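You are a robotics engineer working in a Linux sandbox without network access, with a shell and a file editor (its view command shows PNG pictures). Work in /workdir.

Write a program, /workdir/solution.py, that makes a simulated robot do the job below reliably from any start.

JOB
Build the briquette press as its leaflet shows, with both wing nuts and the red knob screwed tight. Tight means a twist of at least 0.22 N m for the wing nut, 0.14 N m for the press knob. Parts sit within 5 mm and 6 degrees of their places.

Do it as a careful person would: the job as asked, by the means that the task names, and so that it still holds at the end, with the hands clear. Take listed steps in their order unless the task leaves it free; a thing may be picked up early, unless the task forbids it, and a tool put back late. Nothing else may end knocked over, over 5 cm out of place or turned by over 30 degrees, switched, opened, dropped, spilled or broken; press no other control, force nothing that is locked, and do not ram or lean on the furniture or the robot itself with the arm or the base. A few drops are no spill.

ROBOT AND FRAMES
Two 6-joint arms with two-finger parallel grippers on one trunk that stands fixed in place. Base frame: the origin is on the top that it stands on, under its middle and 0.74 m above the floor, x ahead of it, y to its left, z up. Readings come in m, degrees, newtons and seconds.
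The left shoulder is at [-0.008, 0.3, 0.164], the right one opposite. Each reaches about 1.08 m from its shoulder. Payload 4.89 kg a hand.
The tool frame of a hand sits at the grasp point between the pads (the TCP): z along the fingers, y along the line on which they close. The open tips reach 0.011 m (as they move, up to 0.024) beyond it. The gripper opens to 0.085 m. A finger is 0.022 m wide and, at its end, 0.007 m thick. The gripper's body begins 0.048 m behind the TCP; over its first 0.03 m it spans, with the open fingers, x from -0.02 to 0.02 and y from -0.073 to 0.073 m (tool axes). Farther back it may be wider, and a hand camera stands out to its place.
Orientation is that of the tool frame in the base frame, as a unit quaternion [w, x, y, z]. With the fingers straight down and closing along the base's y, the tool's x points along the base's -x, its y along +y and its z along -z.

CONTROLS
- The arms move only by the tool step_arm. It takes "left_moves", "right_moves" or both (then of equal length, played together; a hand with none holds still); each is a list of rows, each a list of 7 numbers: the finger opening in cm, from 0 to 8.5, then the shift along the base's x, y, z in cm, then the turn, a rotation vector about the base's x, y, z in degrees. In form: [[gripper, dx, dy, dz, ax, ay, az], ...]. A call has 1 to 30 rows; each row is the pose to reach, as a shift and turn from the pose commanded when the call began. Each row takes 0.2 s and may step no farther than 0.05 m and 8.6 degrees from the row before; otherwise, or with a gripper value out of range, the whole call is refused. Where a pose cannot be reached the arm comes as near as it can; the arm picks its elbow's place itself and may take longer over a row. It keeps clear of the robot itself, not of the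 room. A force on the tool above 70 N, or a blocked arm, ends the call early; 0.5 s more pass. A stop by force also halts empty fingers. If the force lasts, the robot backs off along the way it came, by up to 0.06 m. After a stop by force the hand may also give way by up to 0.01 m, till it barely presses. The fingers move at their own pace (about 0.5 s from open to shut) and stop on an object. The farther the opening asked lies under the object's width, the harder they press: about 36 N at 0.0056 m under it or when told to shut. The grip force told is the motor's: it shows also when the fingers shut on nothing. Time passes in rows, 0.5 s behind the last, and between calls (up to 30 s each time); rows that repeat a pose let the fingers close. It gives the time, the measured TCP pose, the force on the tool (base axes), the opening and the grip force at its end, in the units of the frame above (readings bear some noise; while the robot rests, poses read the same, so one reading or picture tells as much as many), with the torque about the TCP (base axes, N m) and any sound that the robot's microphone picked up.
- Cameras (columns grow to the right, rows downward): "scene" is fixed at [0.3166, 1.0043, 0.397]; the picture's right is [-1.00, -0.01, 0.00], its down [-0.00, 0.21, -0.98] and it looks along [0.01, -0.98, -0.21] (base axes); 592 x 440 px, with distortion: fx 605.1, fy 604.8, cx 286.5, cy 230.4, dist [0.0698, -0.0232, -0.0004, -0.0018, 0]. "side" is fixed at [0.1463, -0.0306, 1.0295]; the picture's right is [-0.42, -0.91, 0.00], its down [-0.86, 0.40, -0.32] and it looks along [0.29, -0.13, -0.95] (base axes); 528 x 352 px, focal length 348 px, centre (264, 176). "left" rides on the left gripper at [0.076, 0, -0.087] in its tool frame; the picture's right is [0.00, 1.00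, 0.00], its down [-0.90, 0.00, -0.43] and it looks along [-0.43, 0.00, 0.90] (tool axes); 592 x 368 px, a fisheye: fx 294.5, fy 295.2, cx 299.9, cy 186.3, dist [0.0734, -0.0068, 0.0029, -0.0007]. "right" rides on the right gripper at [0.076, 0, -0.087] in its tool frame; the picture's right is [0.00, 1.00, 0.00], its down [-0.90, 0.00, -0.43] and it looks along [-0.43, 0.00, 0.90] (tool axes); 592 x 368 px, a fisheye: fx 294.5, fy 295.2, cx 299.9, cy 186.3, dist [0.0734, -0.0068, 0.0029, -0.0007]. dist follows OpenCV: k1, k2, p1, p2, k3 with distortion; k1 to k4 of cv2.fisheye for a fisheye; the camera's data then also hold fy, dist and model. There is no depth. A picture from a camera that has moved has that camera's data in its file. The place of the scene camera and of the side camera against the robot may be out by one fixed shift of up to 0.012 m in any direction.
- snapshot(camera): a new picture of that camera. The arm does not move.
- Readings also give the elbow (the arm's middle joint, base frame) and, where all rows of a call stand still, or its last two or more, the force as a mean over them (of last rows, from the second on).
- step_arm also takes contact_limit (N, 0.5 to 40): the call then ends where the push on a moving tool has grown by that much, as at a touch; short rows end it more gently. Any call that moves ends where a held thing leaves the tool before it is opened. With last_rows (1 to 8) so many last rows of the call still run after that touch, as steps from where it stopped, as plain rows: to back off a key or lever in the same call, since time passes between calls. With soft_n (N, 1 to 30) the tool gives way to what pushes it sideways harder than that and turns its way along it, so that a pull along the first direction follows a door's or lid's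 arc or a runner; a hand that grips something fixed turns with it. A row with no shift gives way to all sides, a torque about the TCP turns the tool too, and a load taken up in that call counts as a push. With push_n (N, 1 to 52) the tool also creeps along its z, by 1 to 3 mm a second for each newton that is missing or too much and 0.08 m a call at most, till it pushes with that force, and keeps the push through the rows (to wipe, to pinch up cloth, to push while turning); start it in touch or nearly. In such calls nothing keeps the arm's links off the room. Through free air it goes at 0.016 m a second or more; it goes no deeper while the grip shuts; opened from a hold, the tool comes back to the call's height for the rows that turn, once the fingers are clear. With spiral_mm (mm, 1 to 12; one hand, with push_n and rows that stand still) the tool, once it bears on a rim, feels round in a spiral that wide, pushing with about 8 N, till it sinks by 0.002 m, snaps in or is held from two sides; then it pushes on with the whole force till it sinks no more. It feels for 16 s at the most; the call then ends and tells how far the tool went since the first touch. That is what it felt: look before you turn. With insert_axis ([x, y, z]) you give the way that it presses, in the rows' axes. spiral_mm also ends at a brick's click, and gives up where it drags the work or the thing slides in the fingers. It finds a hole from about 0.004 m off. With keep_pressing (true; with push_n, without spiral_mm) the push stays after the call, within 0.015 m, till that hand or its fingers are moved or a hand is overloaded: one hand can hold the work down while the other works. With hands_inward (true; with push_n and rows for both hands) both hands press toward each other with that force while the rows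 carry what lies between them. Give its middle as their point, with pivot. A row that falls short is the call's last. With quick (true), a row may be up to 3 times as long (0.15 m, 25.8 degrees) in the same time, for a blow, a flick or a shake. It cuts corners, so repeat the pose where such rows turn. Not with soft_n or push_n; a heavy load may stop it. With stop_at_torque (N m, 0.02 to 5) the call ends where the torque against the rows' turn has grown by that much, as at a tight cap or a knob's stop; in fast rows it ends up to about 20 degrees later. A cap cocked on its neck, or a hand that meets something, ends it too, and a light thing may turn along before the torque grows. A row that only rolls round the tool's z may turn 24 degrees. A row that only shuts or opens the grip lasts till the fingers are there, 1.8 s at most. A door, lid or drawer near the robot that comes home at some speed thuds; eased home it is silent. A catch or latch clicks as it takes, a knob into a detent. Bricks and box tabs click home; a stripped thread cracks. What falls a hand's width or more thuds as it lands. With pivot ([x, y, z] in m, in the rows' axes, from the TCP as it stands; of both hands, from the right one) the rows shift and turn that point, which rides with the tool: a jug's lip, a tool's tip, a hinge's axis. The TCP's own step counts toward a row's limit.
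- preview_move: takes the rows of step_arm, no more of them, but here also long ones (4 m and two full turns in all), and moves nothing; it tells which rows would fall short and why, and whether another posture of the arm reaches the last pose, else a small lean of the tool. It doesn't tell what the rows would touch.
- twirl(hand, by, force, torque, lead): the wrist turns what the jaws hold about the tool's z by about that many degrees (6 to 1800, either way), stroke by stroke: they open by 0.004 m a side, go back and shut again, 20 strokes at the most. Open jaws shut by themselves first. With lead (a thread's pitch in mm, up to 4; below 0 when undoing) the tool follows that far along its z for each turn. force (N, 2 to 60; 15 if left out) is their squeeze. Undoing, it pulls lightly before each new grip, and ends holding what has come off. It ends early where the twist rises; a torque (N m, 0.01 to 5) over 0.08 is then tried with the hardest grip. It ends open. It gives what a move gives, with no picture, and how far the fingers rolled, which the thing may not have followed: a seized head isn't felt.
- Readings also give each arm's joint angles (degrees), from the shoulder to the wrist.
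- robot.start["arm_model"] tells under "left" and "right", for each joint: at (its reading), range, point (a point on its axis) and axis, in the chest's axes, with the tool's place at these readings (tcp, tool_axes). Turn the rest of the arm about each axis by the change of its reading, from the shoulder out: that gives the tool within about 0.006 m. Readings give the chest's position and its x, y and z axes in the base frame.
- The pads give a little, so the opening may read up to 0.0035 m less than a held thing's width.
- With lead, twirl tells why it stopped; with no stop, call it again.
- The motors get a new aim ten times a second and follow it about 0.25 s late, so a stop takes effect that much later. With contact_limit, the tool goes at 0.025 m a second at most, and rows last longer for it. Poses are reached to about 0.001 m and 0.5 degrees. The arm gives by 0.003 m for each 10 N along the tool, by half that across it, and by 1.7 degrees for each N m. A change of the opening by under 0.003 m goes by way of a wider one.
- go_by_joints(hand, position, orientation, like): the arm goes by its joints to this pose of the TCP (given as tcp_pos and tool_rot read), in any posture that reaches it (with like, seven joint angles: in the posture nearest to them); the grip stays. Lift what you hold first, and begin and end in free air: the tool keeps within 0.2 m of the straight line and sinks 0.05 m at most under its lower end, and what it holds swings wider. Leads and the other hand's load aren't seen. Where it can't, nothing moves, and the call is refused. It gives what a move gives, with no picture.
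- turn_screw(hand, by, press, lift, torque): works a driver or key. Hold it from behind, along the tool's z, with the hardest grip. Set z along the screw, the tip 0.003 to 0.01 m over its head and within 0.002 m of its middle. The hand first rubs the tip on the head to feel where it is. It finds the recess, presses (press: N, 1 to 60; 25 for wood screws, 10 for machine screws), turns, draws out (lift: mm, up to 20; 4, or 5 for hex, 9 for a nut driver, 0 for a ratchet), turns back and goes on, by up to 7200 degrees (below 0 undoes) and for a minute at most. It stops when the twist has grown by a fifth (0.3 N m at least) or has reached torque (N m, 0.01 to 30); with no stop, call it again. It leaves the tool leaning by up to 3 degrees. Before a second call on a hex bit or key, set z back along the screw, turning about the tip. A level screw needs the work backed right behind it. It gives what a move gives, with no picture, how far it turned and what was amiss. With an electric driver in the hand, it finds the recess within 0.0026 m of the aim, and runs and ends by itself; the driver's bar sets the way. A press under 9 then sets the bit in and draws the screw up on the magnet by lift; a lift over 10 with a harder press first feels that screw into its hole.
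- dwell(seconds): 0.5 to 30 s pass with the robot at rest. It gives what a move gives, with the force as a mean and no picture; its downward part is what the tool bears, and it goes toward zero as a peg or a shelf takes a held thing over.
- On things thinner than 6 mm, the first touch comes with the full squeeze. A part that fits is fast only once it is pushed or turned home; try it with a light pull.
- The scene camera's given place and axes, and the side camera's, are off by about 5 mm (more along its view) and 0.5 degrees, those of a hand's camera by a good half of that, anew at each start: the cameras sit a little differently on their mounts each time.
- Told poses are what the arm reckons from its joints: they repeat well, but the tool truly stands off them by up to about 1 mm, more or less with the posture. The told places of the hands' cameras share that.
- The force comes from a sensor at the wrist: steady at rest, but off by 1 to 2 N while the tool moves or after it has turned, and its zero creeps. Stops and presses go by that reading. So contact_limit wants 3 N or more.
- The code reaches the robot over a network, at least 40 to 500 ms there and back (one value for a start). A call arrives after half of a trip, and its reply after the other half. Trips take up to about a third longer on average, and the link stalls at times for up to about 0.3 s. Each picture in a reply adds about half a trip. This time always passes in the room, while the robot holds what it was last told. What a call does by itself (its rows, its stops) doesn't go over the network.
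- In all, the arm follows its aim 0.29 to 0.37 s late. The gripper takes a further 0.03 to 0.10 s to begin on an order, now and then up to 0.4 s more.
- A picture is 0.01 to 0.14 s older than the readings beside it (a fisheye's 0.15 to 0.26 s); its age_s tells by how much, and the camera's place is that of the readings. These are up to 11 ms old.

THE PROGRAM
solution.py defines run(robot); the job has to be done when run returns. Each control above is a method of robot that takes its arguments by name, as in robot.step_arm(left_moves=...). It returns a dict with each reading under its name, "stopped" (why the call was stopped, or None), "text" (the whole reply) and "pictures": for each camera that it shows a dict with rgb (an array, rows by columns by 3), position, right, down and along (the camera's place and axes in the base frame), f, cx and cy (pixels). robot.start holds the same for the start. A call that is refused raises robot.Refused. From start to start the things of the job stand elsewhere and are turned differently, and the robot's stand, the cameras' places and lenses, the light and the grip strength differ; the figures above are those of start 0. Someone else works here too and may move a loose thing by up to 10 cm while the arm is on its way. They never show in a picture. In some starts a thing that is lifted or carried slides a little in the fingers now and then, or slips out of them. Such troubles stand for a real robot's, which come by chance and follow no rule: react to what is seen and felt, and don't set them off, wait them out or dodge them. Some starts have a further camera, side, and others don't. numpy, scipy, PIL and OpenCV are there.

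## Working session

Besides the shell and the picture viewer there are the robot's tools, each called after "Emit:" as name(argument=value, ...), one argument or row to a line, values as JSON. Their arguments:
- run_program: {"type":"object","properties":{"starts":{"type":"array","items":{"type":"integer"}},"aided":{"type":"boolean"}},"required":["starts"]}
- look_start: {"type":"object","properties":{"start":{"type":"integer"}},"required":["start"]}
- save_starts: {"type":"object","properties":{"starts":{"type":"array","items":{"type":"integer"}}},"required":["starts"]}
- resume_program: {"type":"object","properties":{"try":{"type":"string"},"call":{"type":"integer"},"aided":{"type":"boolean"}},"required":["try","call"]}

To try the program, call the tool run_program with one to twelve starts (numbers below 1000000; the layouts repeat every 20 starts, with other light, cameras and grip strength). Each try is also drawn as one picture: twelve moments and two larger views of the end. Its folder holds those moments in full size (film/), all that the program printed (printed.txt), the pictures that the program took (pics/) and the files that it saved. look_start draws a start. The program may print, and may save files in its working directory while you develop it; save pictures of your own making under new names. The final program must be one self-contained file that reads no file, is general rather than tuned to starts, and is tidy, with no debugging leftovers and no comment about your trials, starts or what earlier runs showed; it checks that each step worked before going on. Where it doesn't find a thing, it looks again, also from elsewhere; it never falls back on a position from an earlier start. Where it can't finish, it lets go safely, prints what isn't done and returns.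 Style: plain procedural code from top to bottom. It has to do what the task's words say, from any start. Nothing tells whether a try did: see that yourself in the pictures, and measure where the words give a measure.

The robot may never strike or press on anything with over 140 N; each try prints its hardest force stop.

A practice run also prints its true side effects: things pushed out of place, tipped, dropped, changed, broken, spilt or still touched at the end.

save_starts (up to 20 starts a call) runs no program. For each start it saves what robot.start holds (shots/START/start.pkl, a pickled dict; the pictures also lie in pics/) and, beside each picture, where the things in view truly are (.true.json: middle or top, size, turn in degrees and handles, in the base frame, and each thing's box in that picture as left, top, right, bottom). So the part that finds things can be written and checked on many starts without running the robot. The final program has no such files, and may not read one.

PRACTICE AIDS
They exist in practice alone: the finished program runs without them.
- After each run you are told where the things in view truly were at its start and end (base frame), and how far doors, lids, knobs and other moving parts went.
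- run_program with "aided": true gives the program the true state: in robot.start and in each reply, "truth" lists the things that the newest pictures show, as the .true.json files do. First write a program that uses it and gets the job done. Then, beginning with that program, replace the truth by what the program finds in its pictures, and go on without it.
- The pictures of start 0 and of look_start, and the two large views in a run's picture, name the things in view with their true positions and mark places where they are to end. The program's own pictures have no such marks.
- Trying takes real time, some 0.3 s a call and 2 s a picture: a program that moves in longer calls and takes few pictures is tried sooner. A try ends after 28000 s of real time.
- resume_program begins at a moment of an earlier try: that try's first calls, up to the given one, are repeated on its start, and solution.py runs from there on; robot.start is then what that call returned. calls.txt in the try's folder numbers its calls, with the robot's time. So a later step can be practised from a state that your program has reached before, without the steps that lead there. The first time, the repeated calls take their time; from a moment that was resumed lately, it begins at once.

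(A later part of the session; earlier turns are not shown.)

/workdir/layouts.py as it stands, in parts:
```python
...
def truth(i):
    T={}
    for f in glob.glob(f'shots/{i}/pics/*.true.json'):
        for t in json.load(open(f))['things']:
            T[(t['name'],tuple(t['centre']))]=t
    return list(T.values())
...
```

View /workdir/v/a.png

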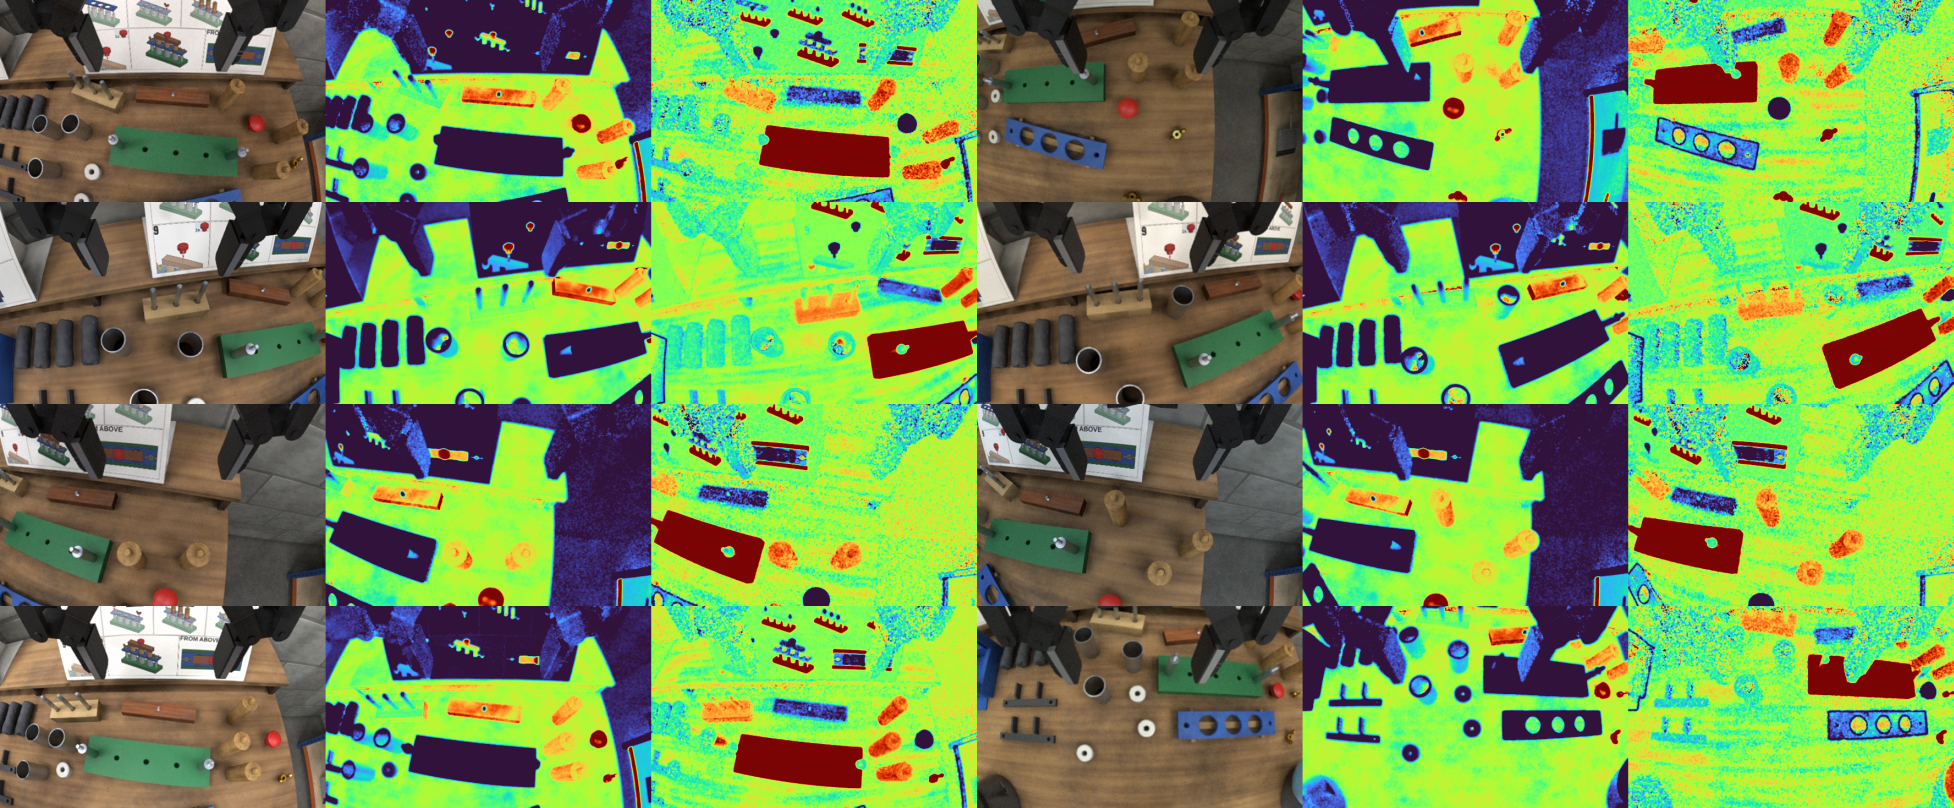

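```bash
cd /workdir; mkdir -p src; cat > src/1_geometry.py <<'E'
"""Builds the briquette press in the order of its leaflet.

The hand cameras find the parts by colour and outline. Each part is looked at again before it
is gripped, while it is held over its place, and after it has been let go.
Poses are 4 x 4 matrices in the base frame. Lengths are in metres and angles in degrees;
the shape tables alone are in millimetres.
"""
import cv2
import numpy as np
from numpy.linalg import inv, norm
from scipy.spatial.transform import Rotation

MM = 0.001
UP = np.array([0.0, 0.0, 1.0])


# ---------------------------------------------------------------- poses

def shift(x=0.0, y=0.0, z=0.0):
    pose = np.eye(4)
    pose[:3, 3] = x, y, z
    return pose


def turn(x=0.0, y=0.0, z=0.0):
    """The turn by a rotation vector."""
    pose = np.eye(4)
    pose[:3, :3] = cv2.Rodrigues(np.radians([x, y, z]).astype(float))[0]
    return pose


def turn_about(point, vector):
    return shift(*point) @ turn(*vector) @ shift(*-np.asarray(point))


def turn_between(first, second):
    """The rotation vector that takes the first pose to the second."""
    return Rotation.from_matrix(second[:3, :3] @ first[:3, :3].T).as_rotvec(degrees=True)


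def apply(pose, points):
    return np.asarray(points) @ pose[:3, :3].T + pose[:3, 3]


def wrap(angle):
    return (angle + 180) % 360 - 180


def lean_of(direction):
    """The rotation vector that takes the vertical to this direction."""
    axis = np.cross(UP, direction)
    return axis / max(norm(axis), 1e-9) * np.degrees(np.arctan2(norm(axis), direction[2]))


def tilt_of(pose):
    return np.degrees(np.arccos(np.clip(pose[2, 2], -1, 1)))


def yaw_of(pose):
    """The turn about the vertical that is left when the pose's lean is taken out."""
    level = turn(*-lean_of(pose[:3, 2])) @ pose
    return np.degrees(np.arctan2(level[1, 0], level[0, 0]))


# ---------------------------------------------------------------- solids

def circle(centre, radius, spacing):
    """Points on a level circle, and its tangents there."""
    angles = np.linspace(0, 2 * np.pi, max(12, int(2 * np.pi * radius / spacing)), endpoint=False)
    outward = np.c_[np.cos(angles), np.sin(angles), 0 * angles]
    return centre + radius * outward, np.cross(UP, outward)


def segment(start, end, spacing):
    """Points inside a straight edge, and its tangents there."""
    along = np.subtract(end, start)
    count = max(2, int(norm(along) / spacing))
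    shares = (np.arange(count)[:, None] + 1) / (count + 1)
    return start + shares * along, np.tile(along / norm(along), (count, 1))


def cylinder(radius, bottom, top, x=0, rims=(True, True)):
    """An upright cylinder; rims tells whether its lower and upper rim show as edges."""
    radius, bottom, top, x = radius * MM, bottom * MM, top * MM, x * MM
    levels = np.linspace(bottom, top, 2 + int((top - bottom) / 0.008))
    return {"radius": radius, "x": x, "axis": 2, "span": (bottom, top),
            "planes": np.array([[0, 0, -1, -bottom], [0, 0, 1, top]]),
            "edges": [circle([x, 0, z], radius, 0.003) for z, shows in zip((bottom, top), rims) if shows],
            "skin": np.vstack([circle([x, 0, z], radius, 0.008)[0] for z in levels])}


def prism(corners, half_width, y=0):
    """A convex outline in x and z, drawn out along y."""
    corners = np.array(corners) * MM
    span = (y - half_width) * MM, (y + half_width) * MM
    planes, edges, skin = [[0, -1, 0, -span[0]], [0, 1, 0, span[1]]], [], []
    for first, second in zip(corners, np.roll(corners, -1, axis=0)):
        normal = np.array([second[1] - first[1], first[0] - second[0]]) / norm(second - first)
        normal *= np.sign(normal @ (first - corners.mean(axis=0)))
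        planes.append([normal[0], 0, normal[1], normal @ first])
        edges.append(segment([first[0], span[0], first[1]], [first[0], span[1], first[1]], 0.004))
        edges += [segment([first[0], side, first[1]], [second[0], side, second[1]], 0.005) for side in span]
        skin += [[x, side, z]
                 for x, z in np.linspace(first, second, 1 + int(norm(second - first) / 0.007), endpoint=False)
                 for side in np.linspace(*span, 2 + min(int(half_width / 4), 10))]
    return {"axis": 1, "span": span, "planes": np.array(planes), "edges": edges, "skin": np.array(skin)}


def box(half_length, half_width, bottom, top, x=0, y=0):
    left, right = x - half_length, x + half_length
    return prism([(left, bottom), (right, bottom), (right, top), (left, top)], half_width, y)


def mirrored(corners, half_width):
    return [prism([(side * x, z) for x, z in corners], half_width) for side in (1, -1)]


def distance_to_solids(solids, points):
    """Signed distance of points, given in the solids' own frame."""
    nearest = np.inf
    for solid in solids:
        if "radius" in solid:
            across = np.hypot(points[..., 0] - solid["x"], points[..., 1]) - solid["radius"]
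        else:
            across = (points @ solid["planes"][2:, :3].T - solid["planes"][2:, 3]).max(axis=-1)
        coordinate = points[..., solid["axis"]]
        along = np.maximum(solid["span"][0] - coordinate, coordinate - solid["span"][1])
        outside = np.hypot(np.maximum(across, 0), np.maximum(along, 0))
        nearest = np.minimum(nearest, outside + np.minimum(np.maximum(across, along), 0))
    return nearest


def blocks_sight(solid, points, eye):
    """Which of the lines from the points to the eye pass through the solid."""
    graze = 0.0003
    rays = eye - points
    rates = rays @ solid["planes"][:, :3].T + 1e-12
    crossings = (solid["planes"][:, 3] - graze - points @ solid["planes"][:, :3].T) / rates
    enter = np.where(rates < 0, crossings, 0).max(axis=1, initial=0)
    leave = np.where(rates > 0, crossings, 1).min(axis=1, initial=1)
    if "radius" in solid:
        offsets = points[:, :2] - [solid["x"], 0]
        squares = (rays[:, :2] ** 2).sum(axis=1) + 1e-12
        closest = -(offsets * rays[:, :2]).sum(axis=1) / squares
        excess = ((offsets ** 2).sum(axis=1) - (solid["radius"] - graze) ** 2) / squares
        half_chord = np.sqrt(np.maximum(closest ** 2 - excess, 0))
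        enter, leave = np.maximum(enter, closest - half_chord), np.minimum(leave, closest + half_chord)
    return enter < leave


def is_inside(form, points):
    inside = distance_to_solids(form["solids"], points) < 0
    for x, radius, _, dark in form["holes"]:
        if not dark:
            inside &= np.hypot(points[..., 0] - x * MM, points[..., 1]) > radius * MM
    return inside


def shape(solids, colour=None, holes=()):
    """Solids with what is needed to see and avoid them. A hole is (x, radius, z, dark inside)."""
    skin = np.vstack([solid["skin"] for solid in solids])
    low, high = skin.min(axis=0), skin.max(axis=0)
    form = {"solids": solids, "colour": colour, "holes": holes, "skin": skin,
            "middle": (low + high) / 2, "reach": norm(high - low) / 2}
    if colour:
        axes = [np.linspace(a + 1.5 * MM, b - 1.5 * MM, 9) for a, b in zip(low, high)]
        grid = np.stack(np.meshgrid(*axes), axis=-1).reshape(-1, 3)
        form["core"] = grid[is_inside(form, grid)]
    return form


# Each shape stands on its origin, with its length along x.
BORES = (-64, 0, 64)
POSTS = (-114, 114)
SHAPES = {
    "base": shape([box(135, 42, 0, 24)] + [cylinder(9, 24, 89, x) for x in POSTS]
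                  + [cylinder(3.9, 89, 108, x) for x in POSTS], "green", [(x, 5.5, 24, True) for x in BORES]),
    "pin": shape([cylinder(5, 4, 96, rims=(True, False)), cylinder(3, 0, 100, rims=(False, True))], "grey"),
    "disc": shape([cylinder(18, 0, 14), cylinder(7, 14, 14.4, rims=(False, False))], "white", [(0, 5.5, 14.4, True)]),
    "pipe": shape([cylinder(20.5, 0, 75, rims=(True, False))], "grey", [(0, 18.6, 75, True)]),
    "plate": shape([box(132, 29, 0, 10)], "blue",
                   [(x, 21.7, 10, False) for x in BORES] + [(x, 5, 10, False) for x in POSTS]),
    "nut": shape([cylinder(9, 0, 13)] + mirrored([(8, 4), (17, 9), (21, 16), (21, 23), (18, 26), (14, 26), (8, 13)], 2.5),
                 "brass", [(0, 3.8, 13, True)]),
    "plunger": shape([cylinder(17, 0, 100), cylinder(6, 100, 108, rims=(True, False)),
                      cylinder(3.5, 108, 112, rims=(False, False))], "beech"),
    "bar": shape([box(88, 18, 0, 22), cylinder(3.9, 22, 31)], "mahogany"),
    "knob": shape([cylinder(11, 0, 18), cylinder(21, 18, 30), cylinder(15, 30, 35.5, rims=(False, False)),
                   cylinder(8, 35.5, 39, rims=(False, False))], "red"),
    "rack": shape([box(66, 22, 0, 30)], "pine"),
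    "rest": shape([box(92, 7, 0, 12)] + [box(6, 38, 0, 12, x) for x in (-92, 92)]),
    "shelf": shape([box(110, 800, 48, 74, x=105), prism([(0, 74), (220, 74), (220, 350), (145, 350)], 800)]),
}


def distance_to(thing, points):
    return distance_to_solids(thing["shape"]["solids"], apply(inv(thing["pose"]), points))


def middle_of(thing):
    return apply(thing["pose"], thing["shape"]["middle"])


def new_thing(kind, pose):
    return {"kind": kind, "shape": SHAPES[kind], "pose": pose, "state": "loose"}


def without(things, *left_out):
    return [thing for thing in things if not any(thing is other for other in left_out)]


# ---------------------------------------------------------------- the hand's own shape

DOWN = turn(y=180)
HAND_FRAME = DOWN @ turn(z=90)
HAND_SHAPES = {}


def tip_length(opening):
    """How far the fingertips reach beyond the TCP: they swing forward as they close."""
    return np.sqrt(0.057 ** 2 - (opening / 2 - 0.0052) ** 2) - 0.0323


def hand_at(tool, opening):
    """The gripper and its camera, as a thing."""
    gap = round(opening / MM)
    if gap not in HAND_SHAPES:
        pad, tip = gap / 2, -tip_length(gap * MM) / MM
        HAND_SHAPES[gap] = shape(
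            mirrored([(pad, tip), (pad + 7.5, tip), (pad + 7.5, tip + 38), (pad, tip + 38)], 11)
            + mirrored([(pad + 7, tip + 2), (pad + 14, tip + 9), (pad + 17, tip + 40), (pad + 7, tip + 40)], 8)
            + mirrored([(pad + 1, tip + 39), (pad + 14, tip + 37), (pad + 31, tip + 45), (pad / 5 + 64, 70),
                        (pad / 5 + 62, 92), (7, 80)], 19.5)
            + [box(30, 20, 48, 78), cylinder(44, 76, 150), box(25, 32, 78, 125, y=72)])
    return {"kind": "hand", "shape": HAND_SHAPES[gap], "pose": tool @ HAND_FRAME}
E
cat > src/2_seeing.py <<'E'


# ---------------------------------------------------------------- pictures

# Ranges of hue, saturation and lightness, as logarithms relative to the bench's own colour.
COLOURS = {
    "bench": ((-0.09, 0.08), (-0.22, 0.25), (-1.5, 1.0)),
    "green": ((0.5, 9.0), (-9.0, -0.2), (-2.0, 2.0)),
    "blue": ((-0.6, 0.4), (-9.0, -0.95), (-2.0, 2.0)),
    "red": ((-9.0, -0.55), (-0.3, 9.0), (-3.0, 2.0)),
    "brass": ((0.33, 9.0), (-0.15, 9.0), (-2.0, 2.0)),
    "beech": ((0.06, 0.33), (0.08, 0.7), (-1.5, 1.0)),
    "pine": ((0.05, 0.3), (-0.25, 0.3), (-1.0, 1.0)),
    "mahogany": ((-0.5, -0.09), (0.05, 0.9), (-2.0, 0.5)),
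    "grey": ((-0.25, 0.25), (-0.95, -0.15), (-3.0, 2.0)),
    "white": ((-0.2, 0.2), (-0.9, -0.25), (0.2, 2.0)),
}


def make_view(picture, mount, hand):
    """A hand camera's picture with its colours put relative to the bench."""
    rgb = picture["rgb"].astype(np.float32) + 4
    red, green, blue = cv2.split(np.log(cv2.GaussianBlur(rgb, (0, 0), 0.8)))
    warm, yellow = red - green, green - blue
    wood = (warm > 0.13) & (warm < 0.45) & (yellow > 0.15) & (yellow < 0.55) & (green > np.log(45))
    if wood.sum() < 500:
        wood[:] = True
    bench = [np.median(channel[wood]) for channel in (warm, yellow, green)]
    warm, yellow = warm - bench[0], yellow - bench[1]
    rgb /= np.exp([bench[2] + bench[0], bench[2], bench[2] - bench[1]])
    told = shift(*picture["position"])
    axes = np.column_stack([picture["right"], picture["down"], picture["along"]])
    told[:3, :3] = Rotation.from_matrix(axes).as_matrix()
    return {"told": told, "camera": told @ mount, "hand": hand, "dist": picture["dist"],
            "focal": np.array([picture["f"], picture["fy"]]),
            "centre": np.array([picture["cx"], picture["cy"]]) - 0.5,
            "tones": np.dstack([yellow - 1.15 * warm, yellow + warm, green - bench[2]]),
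            "detail": rgb @ np.float32([[1 / 3, 1.5, 0], [1 / 3, -1.5, 1.5], [1 / 3, 0, -1.5]]),
            "masks": {}, "levels": {}}


def project(view, points):
    local = (points - view["camera"][:3, 3]) @ view["camera"][:3, :3]
    off_axis = np.hypot(local[..., 0], local[..., 1]) + 1e-12
    angle = np.arctan2(off_axis, local[..., 2])
    bent = angle * np.polyval([*view["dist"][3::-1], 1], angle * angle)
    return view["centre"] + view["focal"] * local[..., :2] * (bent / off_axis)[..., None]


def in_frame(view, pixels):
    height, width = view["tones"].shape[:2]
    return (pixels[..., 0] > 3) & (pixels[..., 0] < width - 4) & (pixels[..., 1] > 3) & (pixels[..., 1] < height - 4)


def sample(image, pixels, method=cv2.INTER_LINEAR):
    return cv2.remap(image, pixels.astype(np.float32), None, method, borderMode=cv2.BORDER_REPLICATE)


def colour_mask(view, colour):
    if colour not in view["masks"]:
        low, high = np.array(COLOURS[colour]).T
        view["masks"][colour] = ((view["tones"] > low) & (view["tones"] < high)).all(axis=2).astype(np.float32)
    return view["masks"][colour]


def in_sight(view, points, things):
    """Which points lie in the picture with neither the fingers nor one of the things before them."""
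    eye = view["camera"][:3, 3]
    seen = in_frame(view, project(view, points))
    rays = (points - eye) / norm(points - eye, axis=1, keepdims=True)
    for thing in [view["hand"]] + things:
        offset = middle_of(thing) - eye
        close = np.flatnonzero(seen & (offset @ offset - (rays @ offset) ** 2 < thing["shape"]["reach"] ** 2))
        if len(close):
            to_thing = inv(thing["pose"])
            local, local_eye = apply(to_thing, points[close]), apply(to_thing, eye)
            for solid in thing["shape"]["solids"]:
                seen[close] &= ~blocks_sight(solid, local, local_eye)
    return seen


# ---------------------------------------------------------------- fitting outlines

def outline(thing, view, others):
    """The visible edge points of a thing, their tangents, and which of them bound a dark hole."""
    eye = apply(inv(thing["pose"]), view["camera"][:3, 3])
    edges = []
    for solid in thing["shape"]["solids"]:
        edges += [(*edge, False) for edge in solid["edges"]]
        bottom, top = solid["span"]
        if "radius" in solid and top - bottom > 0.006:
            bearing = np.arctan2(eye[1], eye[0] - solid["x"])
            spread = np.arccos(min(1, solid["radius"] / np.hypot(eye[1], eye[0] - solid["x"])))
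            for angle in (bearing - spread, bearing + spread) if spread else ():
                x, y = solid["x"] + solid["radius"] * np.cos(angle), solid["radius"] * np.sin(angle)
                edges.append((*segment([x, y, bottom], [x, y, top], 0.004), False))
    for x, radius, z, dark in thing["shape"]["holes"]:
        edges.append((*circle([x * MM, 0, z * MM], radius * MM, 0.003), dark))
    points = apply(thing["pose"], np.vstack([edge[0] for edge in edges]))
    tangents = np.vstack([edge[1] for edge in edges]) @ thing["pose"][:3, :3].T
    dark = np.concatenate([np.full(len(edge[0]), edge[2]) for edge in edges])
    seen = in_sight(view, points, [thing] + others)
    return points[seen], tangents[seen], dark[seen]


def picture_normals(view, points, tangents):
    pixels = project(view, points)
    along = project(view, points + 1e-4 * tangents) - pixels
    along /= norm(along, axis=-1, keepdims=True) + 1e-12
    return pixels, along[..., ::-1] * [1, -1]


def match_edges(thing, view, others, reach):
    """Seeks the picture's edge within reach pixels of each point of the outline.

    Gives the points, how many pixels off the edges lie, how strong they are, and by how many
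    pixels each point moves towards its edge per metre along x, y and z.
    """
    points, tangents, dark = outline(thing, view, others)
    if not len(points):
        return points, np.zeros(0), np.zeros(0), points
    pixels, normals = picture_normals(view, points, tangents)
    steps = np.arange(-reach - 1, reach + 1.01, 0.5)
    lines = pixels[:, None] + normals[:, None] * steps[:, None]
    aside = (normals[:, ::-1] * [1, -1])[:, None]
    profiles = np.mean([sample(view["detail"], lines + k * aside, cv2.INTER_CUBIC) for k in (-1.2, 0, 1.2)], axis=0)
    slopes, steps = profiles[:, 2:] - profiles[:, :-2], steps[2:-2]
    contrast = norm(slopes, axis=2)
    contrast[dark] *= slopes[dark][..., 0] < 0
    before, here, after = contrast[:, :-2], contrast[:, 1:-1], contrast[:, 2:]
    peaks = here * ((here >= before) & (here > after))
    best = np.arange(len(points)), np.argmax(np.sqrt(peaks) * np.exp(-0.7 * (steps / reach) ** 2), axis=1)
    between = (before[best] - after[best]) / (before[best] - 2 * here[best] + after[best] - 1e-9)
    gains = [((project(view, points + step) - pixels) * normals).sum(axis=1) for step in 1e-4 * np.eye(3)]
    return points, steps[best[1]] + 0.25 * np.clip(between, -1, 1), peaks[best], np.column_stack(gains) / 1e-4


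def motion_gains(points, gains, pose):
    """Pixels moved per metre along, and per degree about, the axes of the pose."""
    turning = np.radians(np.cross(points - pose[:3, 3], gains))
    return np.hstack([gains @ pose[:3, :3], turning @ pose[:3, :3]])


def nudge(motion):
    return shift(*motion[:3]) @ turn(*motion[3:])


# How far a fit may be expected to move a thing: along x, y, z, then about x, y, z.
STANDING = np.array([0.003, 0.003, 0, 0, 0, 3])
FREE = np.array([0.003, 0.003, 0.003, 3, 3, 3])
FIXED = np.zeros(6)
CAMERA_PLAY = np.array([0.001, 0.001, 0.001, 0.1, 0.1, 0.1])


def fit(things, views, others, play=STANDING, reaches=(5, 3, 2, 1.5), axes=np.eye(4), camera_play=FIXED):
    """Moves the things, and if asked the camera on its mount, till the outlines lie on the edges."""
    motions = np.zeros((len(things) + 1, 6))
    for reach in reaches:
        normal_matrix, pull = np.eye(motions.size), -motions.ravel()
        pivots = [shift(*middle_of(thing) - axes[:3, 3]) @ axes for thing in things]
        for index, thing in enumerate(things):
            columns = np.r_[6 * index:6 * index + 6, motions.size - 6:motions.size]
            for view in views:
                points, offsets, contrast, gains = match_edges(thing, view, without(things + others, thing), reach)
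                weights = np.clip(contrast / 0.06, 0, 1) ** 2 / (1 + (3 * offsets / reach) ** 2)
                rows = np.hstack([motion_gains(points, gains, pivots[index]) * play,
                                  -motion_gains(points, gains, view["camera"]) * camera_play])
                normal_matrix[np.ix_(columns, columns)] += rows.T @ (rows * weights[:, None])
                pull[columns] += rows.T @ (weights * offsets)
        steps = np.linalg.solve(normal_matrix, pull).reshape(-1, 6)
        motions += steps
        for thing, pivot, step in zip(things, pivots, steps):
            thing["pose"] = pivot @ nudge(step * play) @ inv(pivot) @ thing["pose"]
        for view in views:
            view["camera"] = view["camera"] @ nudge(steps[-1] * camera_play)


def evidence(thing, views, others):
    """The share of the outline that lies on edges, the share of the body that has the right
    colour, and how many whole views of the thing that rests on."""
    on_edge, coloured = [], []
    core = apply(thing["pose"], thing["shape"]["core"])
    others = without(others, thing)
    for view in views:
        _, offsets, contrast, gains = match_edges(thing, view, others, 3)
        on_edge += list((contrast > 0.025) & (abs(offsets) < 0.7 + 0.0004 * norm(gains, axis=1)))
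        pixels = project(view, core[in_sight(view, core, others)]).round().astype(int)
        coloured += list(colour_mask(view, thing["shape"]["colour"])[pixels[:, 1], pixels[:, 0]])
    return sum(on_edge) / (len(on_edge) + 2), sum(coloured) / (len(coloured) + 2), len(coloured) / len(core)


def likeness(thing, views, others):
    """From 0 to 1, how well the pictures agree that the thing is where it is thought to be."""
    edges, colour, _ = evidence(thing, views, others)
    return edges * min(1, colour / 0.6)


# ---------------------------------------------------------------- searching the bench

CELL = 0.003
AREA = np.stack(np.meshgrid(np.arange(0.03, 0.66, CELL), np.arange(-0.58, 0.34, CELL), indexing="ij"), axis=-1)
LEVELS = np.arange(0.005, 0.2, 0.008)


def colour_votes(views, colour, height):
    """For each cell of the area, the share of the views that see this colour at this height."""
    votes, voters = 0, 0.3
    for view in views:
        if "open" not in view:
            view["open"] = np.ones(view["tones"].shape[:2], np.float32)
            for solid in view["hand"]["shape"]["solids"][:6]:
                pixels = project(view, apply(view["hand"]["pose"], solid["skin"]))
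                cv2.fillConvexPoly(view["open"], cv2.convexHull(pixels.astype(np.int32)), 0)
            view["open"] = cv2.erode(view["open"], np.ones((17, 17), np.uint8))
        if height not in view["levels"]:
            pixels = project(view, np.dstack([AREA, np.full(AREA.shape[:2], height)])).astype(np.float32)
            view["levels"][height] = pixels, in_frame(view, pixels) & (sample(view["open"], pixels) > 0.5)
        pixels, valid = view["levels"][height]
        votes, voters = votes + valid * sample(colour_mask(view, colour), pixels), voters + valid
    return (votes / voters).astype(np.float32)


def resting(kind, roll=0, height=0.0):
    """The pose of a part that is rolled about its x axis and rests at this height."""
    pose = turn(x=roll) @ shift(*-SHAPES[kind]["middle"])
    return shift(z=height - apply(pose, SHAPES[kind]["skin"])[:, 2].min()) @ pose


def candidates(kind, views, stance, count):
    """The likeliest poses of a part in this stance: its colour fills it and ends around it."""
    form = SHAPES[kind]
    is_round = all("radius" in solid for solid in form["solids"])
    upright = tilt_of(stance) % 180 < 1e-3
    yaws = [0] if is_round and upright else np.arange(0, 180 if upright else 360, 4 if form["reach"] > 0.065 else 10)
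    heights = apply(stance, form["solids"][0]["skin"])[:, 2]
    levels = LEVELS[(LEVELS > heights.min()) & (LEVELS < heights.max())]
    levels = levels[::-1][::1 + len(levels) // 6]
    votes = [colour_votes(views, form["colour"], level) ** 2 for level in levels]
    half = int(form["reach"] / CELL) + 5
    offsets = CELL * np.arange(-half, half + 1)
    grid = np.stack(np.meshgrid(offsets, offsets, levels, indexing="ij"), axis=-1)
    scores = []
    for yaw in yaws:
        local = apply(inv(turn(z=yaw) @ stance), grid)
        inside = is_inside(form, local)
        around = abs(distance_to_solids(form["solids"], local) - 0.007) < 0.005
        kernel = inside / inside.sum() - around / around.sum()
        scores.append(sum(cv2.filter2D(vote, -1, kernel[..., k], borderType=cv2.BORDER_REPLICATE)
                          for k, vote in enumerate(votes)))
    score, best_yaw = np.max(scores, axis=0), np.argmax(scores, axis=0)
    poses = []
    while len(poses) < count and score.max() > 0.08:
        cell = np.unravel_index(score.argmax(), score.shape)
        poses.append(shift(*AREA[cell]) @ turn(z=yaws[best_yaw[cell]]) @ stance)
        score[norm(AREA - AREA[cell], axis=2) < max(0.025, form["reach"] / 2)] = 0
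    return poses


def overlaps(thing, others):
    core = apply(thing["pose"], thing["shape"]["core"])
    return any(is_inside(other["shape"], apply(inv(other["pose"]), core)).mean() > 0.3 for other in others)


def find(kind, count, views, others, stances, reaches=(5, 3, 2, 1.5), least=0.5):
    """Up to count parts of a kind in the views, apart from the things that are already known."""
    rated = []
    for stance in stances:
        for pose in candidates(kind, views, stance, count + 5):
            thing = new_thing(kind, pose)
            if not overlaps(thing, others):
                fit([thing], views, others, reaches=reaches)
                rated.append((likeness(thing, views, others), thing))
    found = []
    for rating, thing in sorted(rated, key=lambda entry: -entry[0]):
        if rating >= least and len(found) < count and not overlaps(thing, others + found):
            found.append(thing)
    return found


def find_shelf(views):
    """The shelf behind the parts, placed by the lower edge of the leaflet that stands on it."""
    paper = (colour_votes(views, "white", 0.074) > 0.55).astype(np.uint8)
    paper = cv2.morphologyEx(paper, cv2.MORPH_OPEN, np.ones((1, 15), np.uint8))
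    columns = np.flatnonzero(paper.any(axis=0))
    if len(columns) < 60:
        return None
    x, y = AREA[paper.argmax(axis=0)[columns], columns].T
    apart = len(columns) // 3
    slope = np.median((x[apart:] - x[:-apart]) / (y[apart:] - y[:-apart]))
    return new_thing("shelf", shift(np.median(x - slope * y) - CELL / 2) @ turn(z=-np.degrees(np.arctan(slope))))
E
cat > dev.py <<'E'
import glob,pickle,time,sys
for f in sorted(glob.glob('/workdir/src/[1-8]_*.py')): exec(compile(open(f).read(),f,'exec'))
np.set_printoptions(suppress=True,precision=2,linewidth=200)
from layouts import truth
NAME={'base':'press base','pin':'core pin','disc':'ejector disc','pipe':'press pipe','plate':'guide plate','nut':'wing nut','plunger':'hollow plunger','bar':'press bar'}
def toolpose(r,h):
    q=r[h+'_tool_rot'];T=shift(*r[h+'_tcp_pos']);T[:3,:3]=Rotation.from_quat([*q[1:],q[0]]).as_matrix();return T
def load(run):
    V=[]
    for t,h,r in pickle.load(open(f'runs/{run}/shots.pkl','rb')):
        v=make_view(r['pictures'][h],np.eye(4),hand_at(toolpose(r['state'],h),r['state'][h+'_width']));v['rgb']=r['pictures'][h]['rgb'];v['name']=h;V.append(v)
    return V
def draw(v,things,scale=2,hand=False):
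    im=cv2.resize(v['rgb'][:,:,::-1],None,fx=scale,fy=scale,interpolation=cv2.INTER_CUBIC);im=(255*(im/255.)**.75).astype(np.uint8)
    for t in things:
        P=outline(t,v,without(things,t))[0]
        for x,y in (project(v,P)+.5)*scale-.5: cv2.circle(im,(int(round(x)),int(round(y))),1 if scale>2 else 0,(255,255,0),-1)
    if hand:
        for s in v['hand']['shape']['solids'][:7]:
            for e in s['edges']:
                for x,y in (project(v,apply(v['hand']['pose'],e[0]))+.5)*scale-.5: cv2.circle(im,(int(round(x)),int(round(y))),1,(0,255,0),-1)
    return im[::-1,::-1].copy()
def sheet(L,n,f='v/a.png'):
    L=list(L)
    while len(L)%n:L.append(L[0]*0)
    cv2.imwrite(f,np.vstack([np.hstack(L[j:j+n]) for j in range(0,len(L),n)]))
E
cat > t_survey.py <<'E'
from dev import *
for s in map(int,sys.argv[1:]):
    V=load(f'008_start{s}');t0=time.process_time()
    W=[new_thing('base',candidates('base',V,resting('base'),1)[0]),new_thing('plate',candidates('plate',V,resting('plate',0,.012),1)[0])]
    for h in('left','right'): fit(W,[v for v in V if v['name']==h],[],reaches=(9,7,5,3,2,1.5),camera_play=CAMERA_PLAY)
    for v in V: v['levels']={};v.pop('open')
    t1=time.process_time();extra=[]
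    for k,n in(('bar',1),('rack',1),('plunger',3),('pipe',3),('disc',3),('knob',1),('nut',2)):
        F=find(k,n+1,V,W,[resting(k)],least=0);W+=F[:n];extra+=[(k,round(float(likeness(f,V,W)),2)) for f in F[n:]]
        if k=='rack': W+=[new_thing('pin',F[0]['pose']@shift(x,0,.005)) for x in(-.044,0,.044)]
    t2=time.process_time()
    for h in('left','right'): fit(W,[v for v in V if v['name']==h],[],reaches=(3,2,1.5),camera_play=CAMERA_PLAY)
    fit(W,V,[],reaches=(2,))
    sh=find_shelf(V)
    print('start',s,'cpu %.1f %.1f %.1f'%(t1-t0,t2-t1,time.process_time()-t2),'shelf %.3f %.1f'%(sh['pose'][0,3],yaw_of(sh['pose'])),[np.r_[(inv(v['told'])@v['camera'])[:3,3]*1000,turn_between(np.eye(4),inv(v['told'])@v['camera'])] for v in(V[0],V[-1])])
    T=truth(s);o=[]
    for t in W:
        e=min([norm(np.array(x['centre'][:2])-t['pose'][:2,3]) for x in T if x['name']==NAME.get(t['kind'])]+[9])*1000
        ev=evidence(t,V,W);o.append('%s %s %d/%d'%(t['kind'][:3],'%.1f'%e if e<20 else (t['pose'][:2,3]*1000).round(),ev[0]*100,ev[1]*100))
    print('  ','|'.join(o),extra)
sheet([draw(V[i],W+[sh],1.6,True) for i in(2,3,6,7)],2)
E
python3 t_survey.py 1 11
```

```text
start 1 cpu 3.0 5.8 0.9 shelf 0.551 0.0 [array([ 0.,  0., -0., -0., -0., -0.]), array([ 0.,  0.,  0.,  0.,  0., -0.])]
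   bas 2.2 0/0|pla 2.2 0/0|bar 4.5 0/0|rac [519.  56.] 0/0|pin 0.6 0/0|pin 2.2 0/0|pin 3.5 0/0|plu 5.2 0/0|plu 5.7 0/0|plu 4.0 0/0|pip [339.  47.] 0/0|pip [219. 113.] 0/0|pip [273.  65.] 0/0|dis [ 615. -328.] 0/0|dis [ 609. -277.] 0/0|dis [ 618. -196.] 0/0|kno [ 444. -328.] 0/0|nut 8.1 0/0|nut [ 330. -442.] 0/0 [('bar', 0.0), ('rack', 0.0), ('plunger', 0.0), ('pipe', 0.0), ('disc', 0.0), ('knob', 0.0)]
start 11 cpu 3.1 6.6 1.2 shelf 0.551 0.0 [array([ 0.,  0.,  0., -0., -0., -0.]), array([ 0.,  0., -0.,  0., -0.,  0.])]
   bas 2.2 0/0|pla 1.0 0/0|bar 3.6 0/0|rac [510. 113.] 0/0|pin 0.9 0/0|pin 1.0 0/0|pin 1.3 0/0|plu 0.8 0/0|plu 1.3 0/0|plu 3.2 0/0|pip [237.   8.] 0/0|pip [408.  98.] 0/0|pip 1.4 0/0|dis 2.0 0/0|dis [ 615. -328.] 0/0|dis [ 618. -193.] 0/0|kno [ 450. -373.] 0/0|nut 1.0 0/0|nut [ 258. -337.] 0/0 [('bar', 0.0), ('rack', 0.0), ('plunger', 0.0), ('pipe', 0.0), ('disc', 0.0), ('nut', 0.0)]
```

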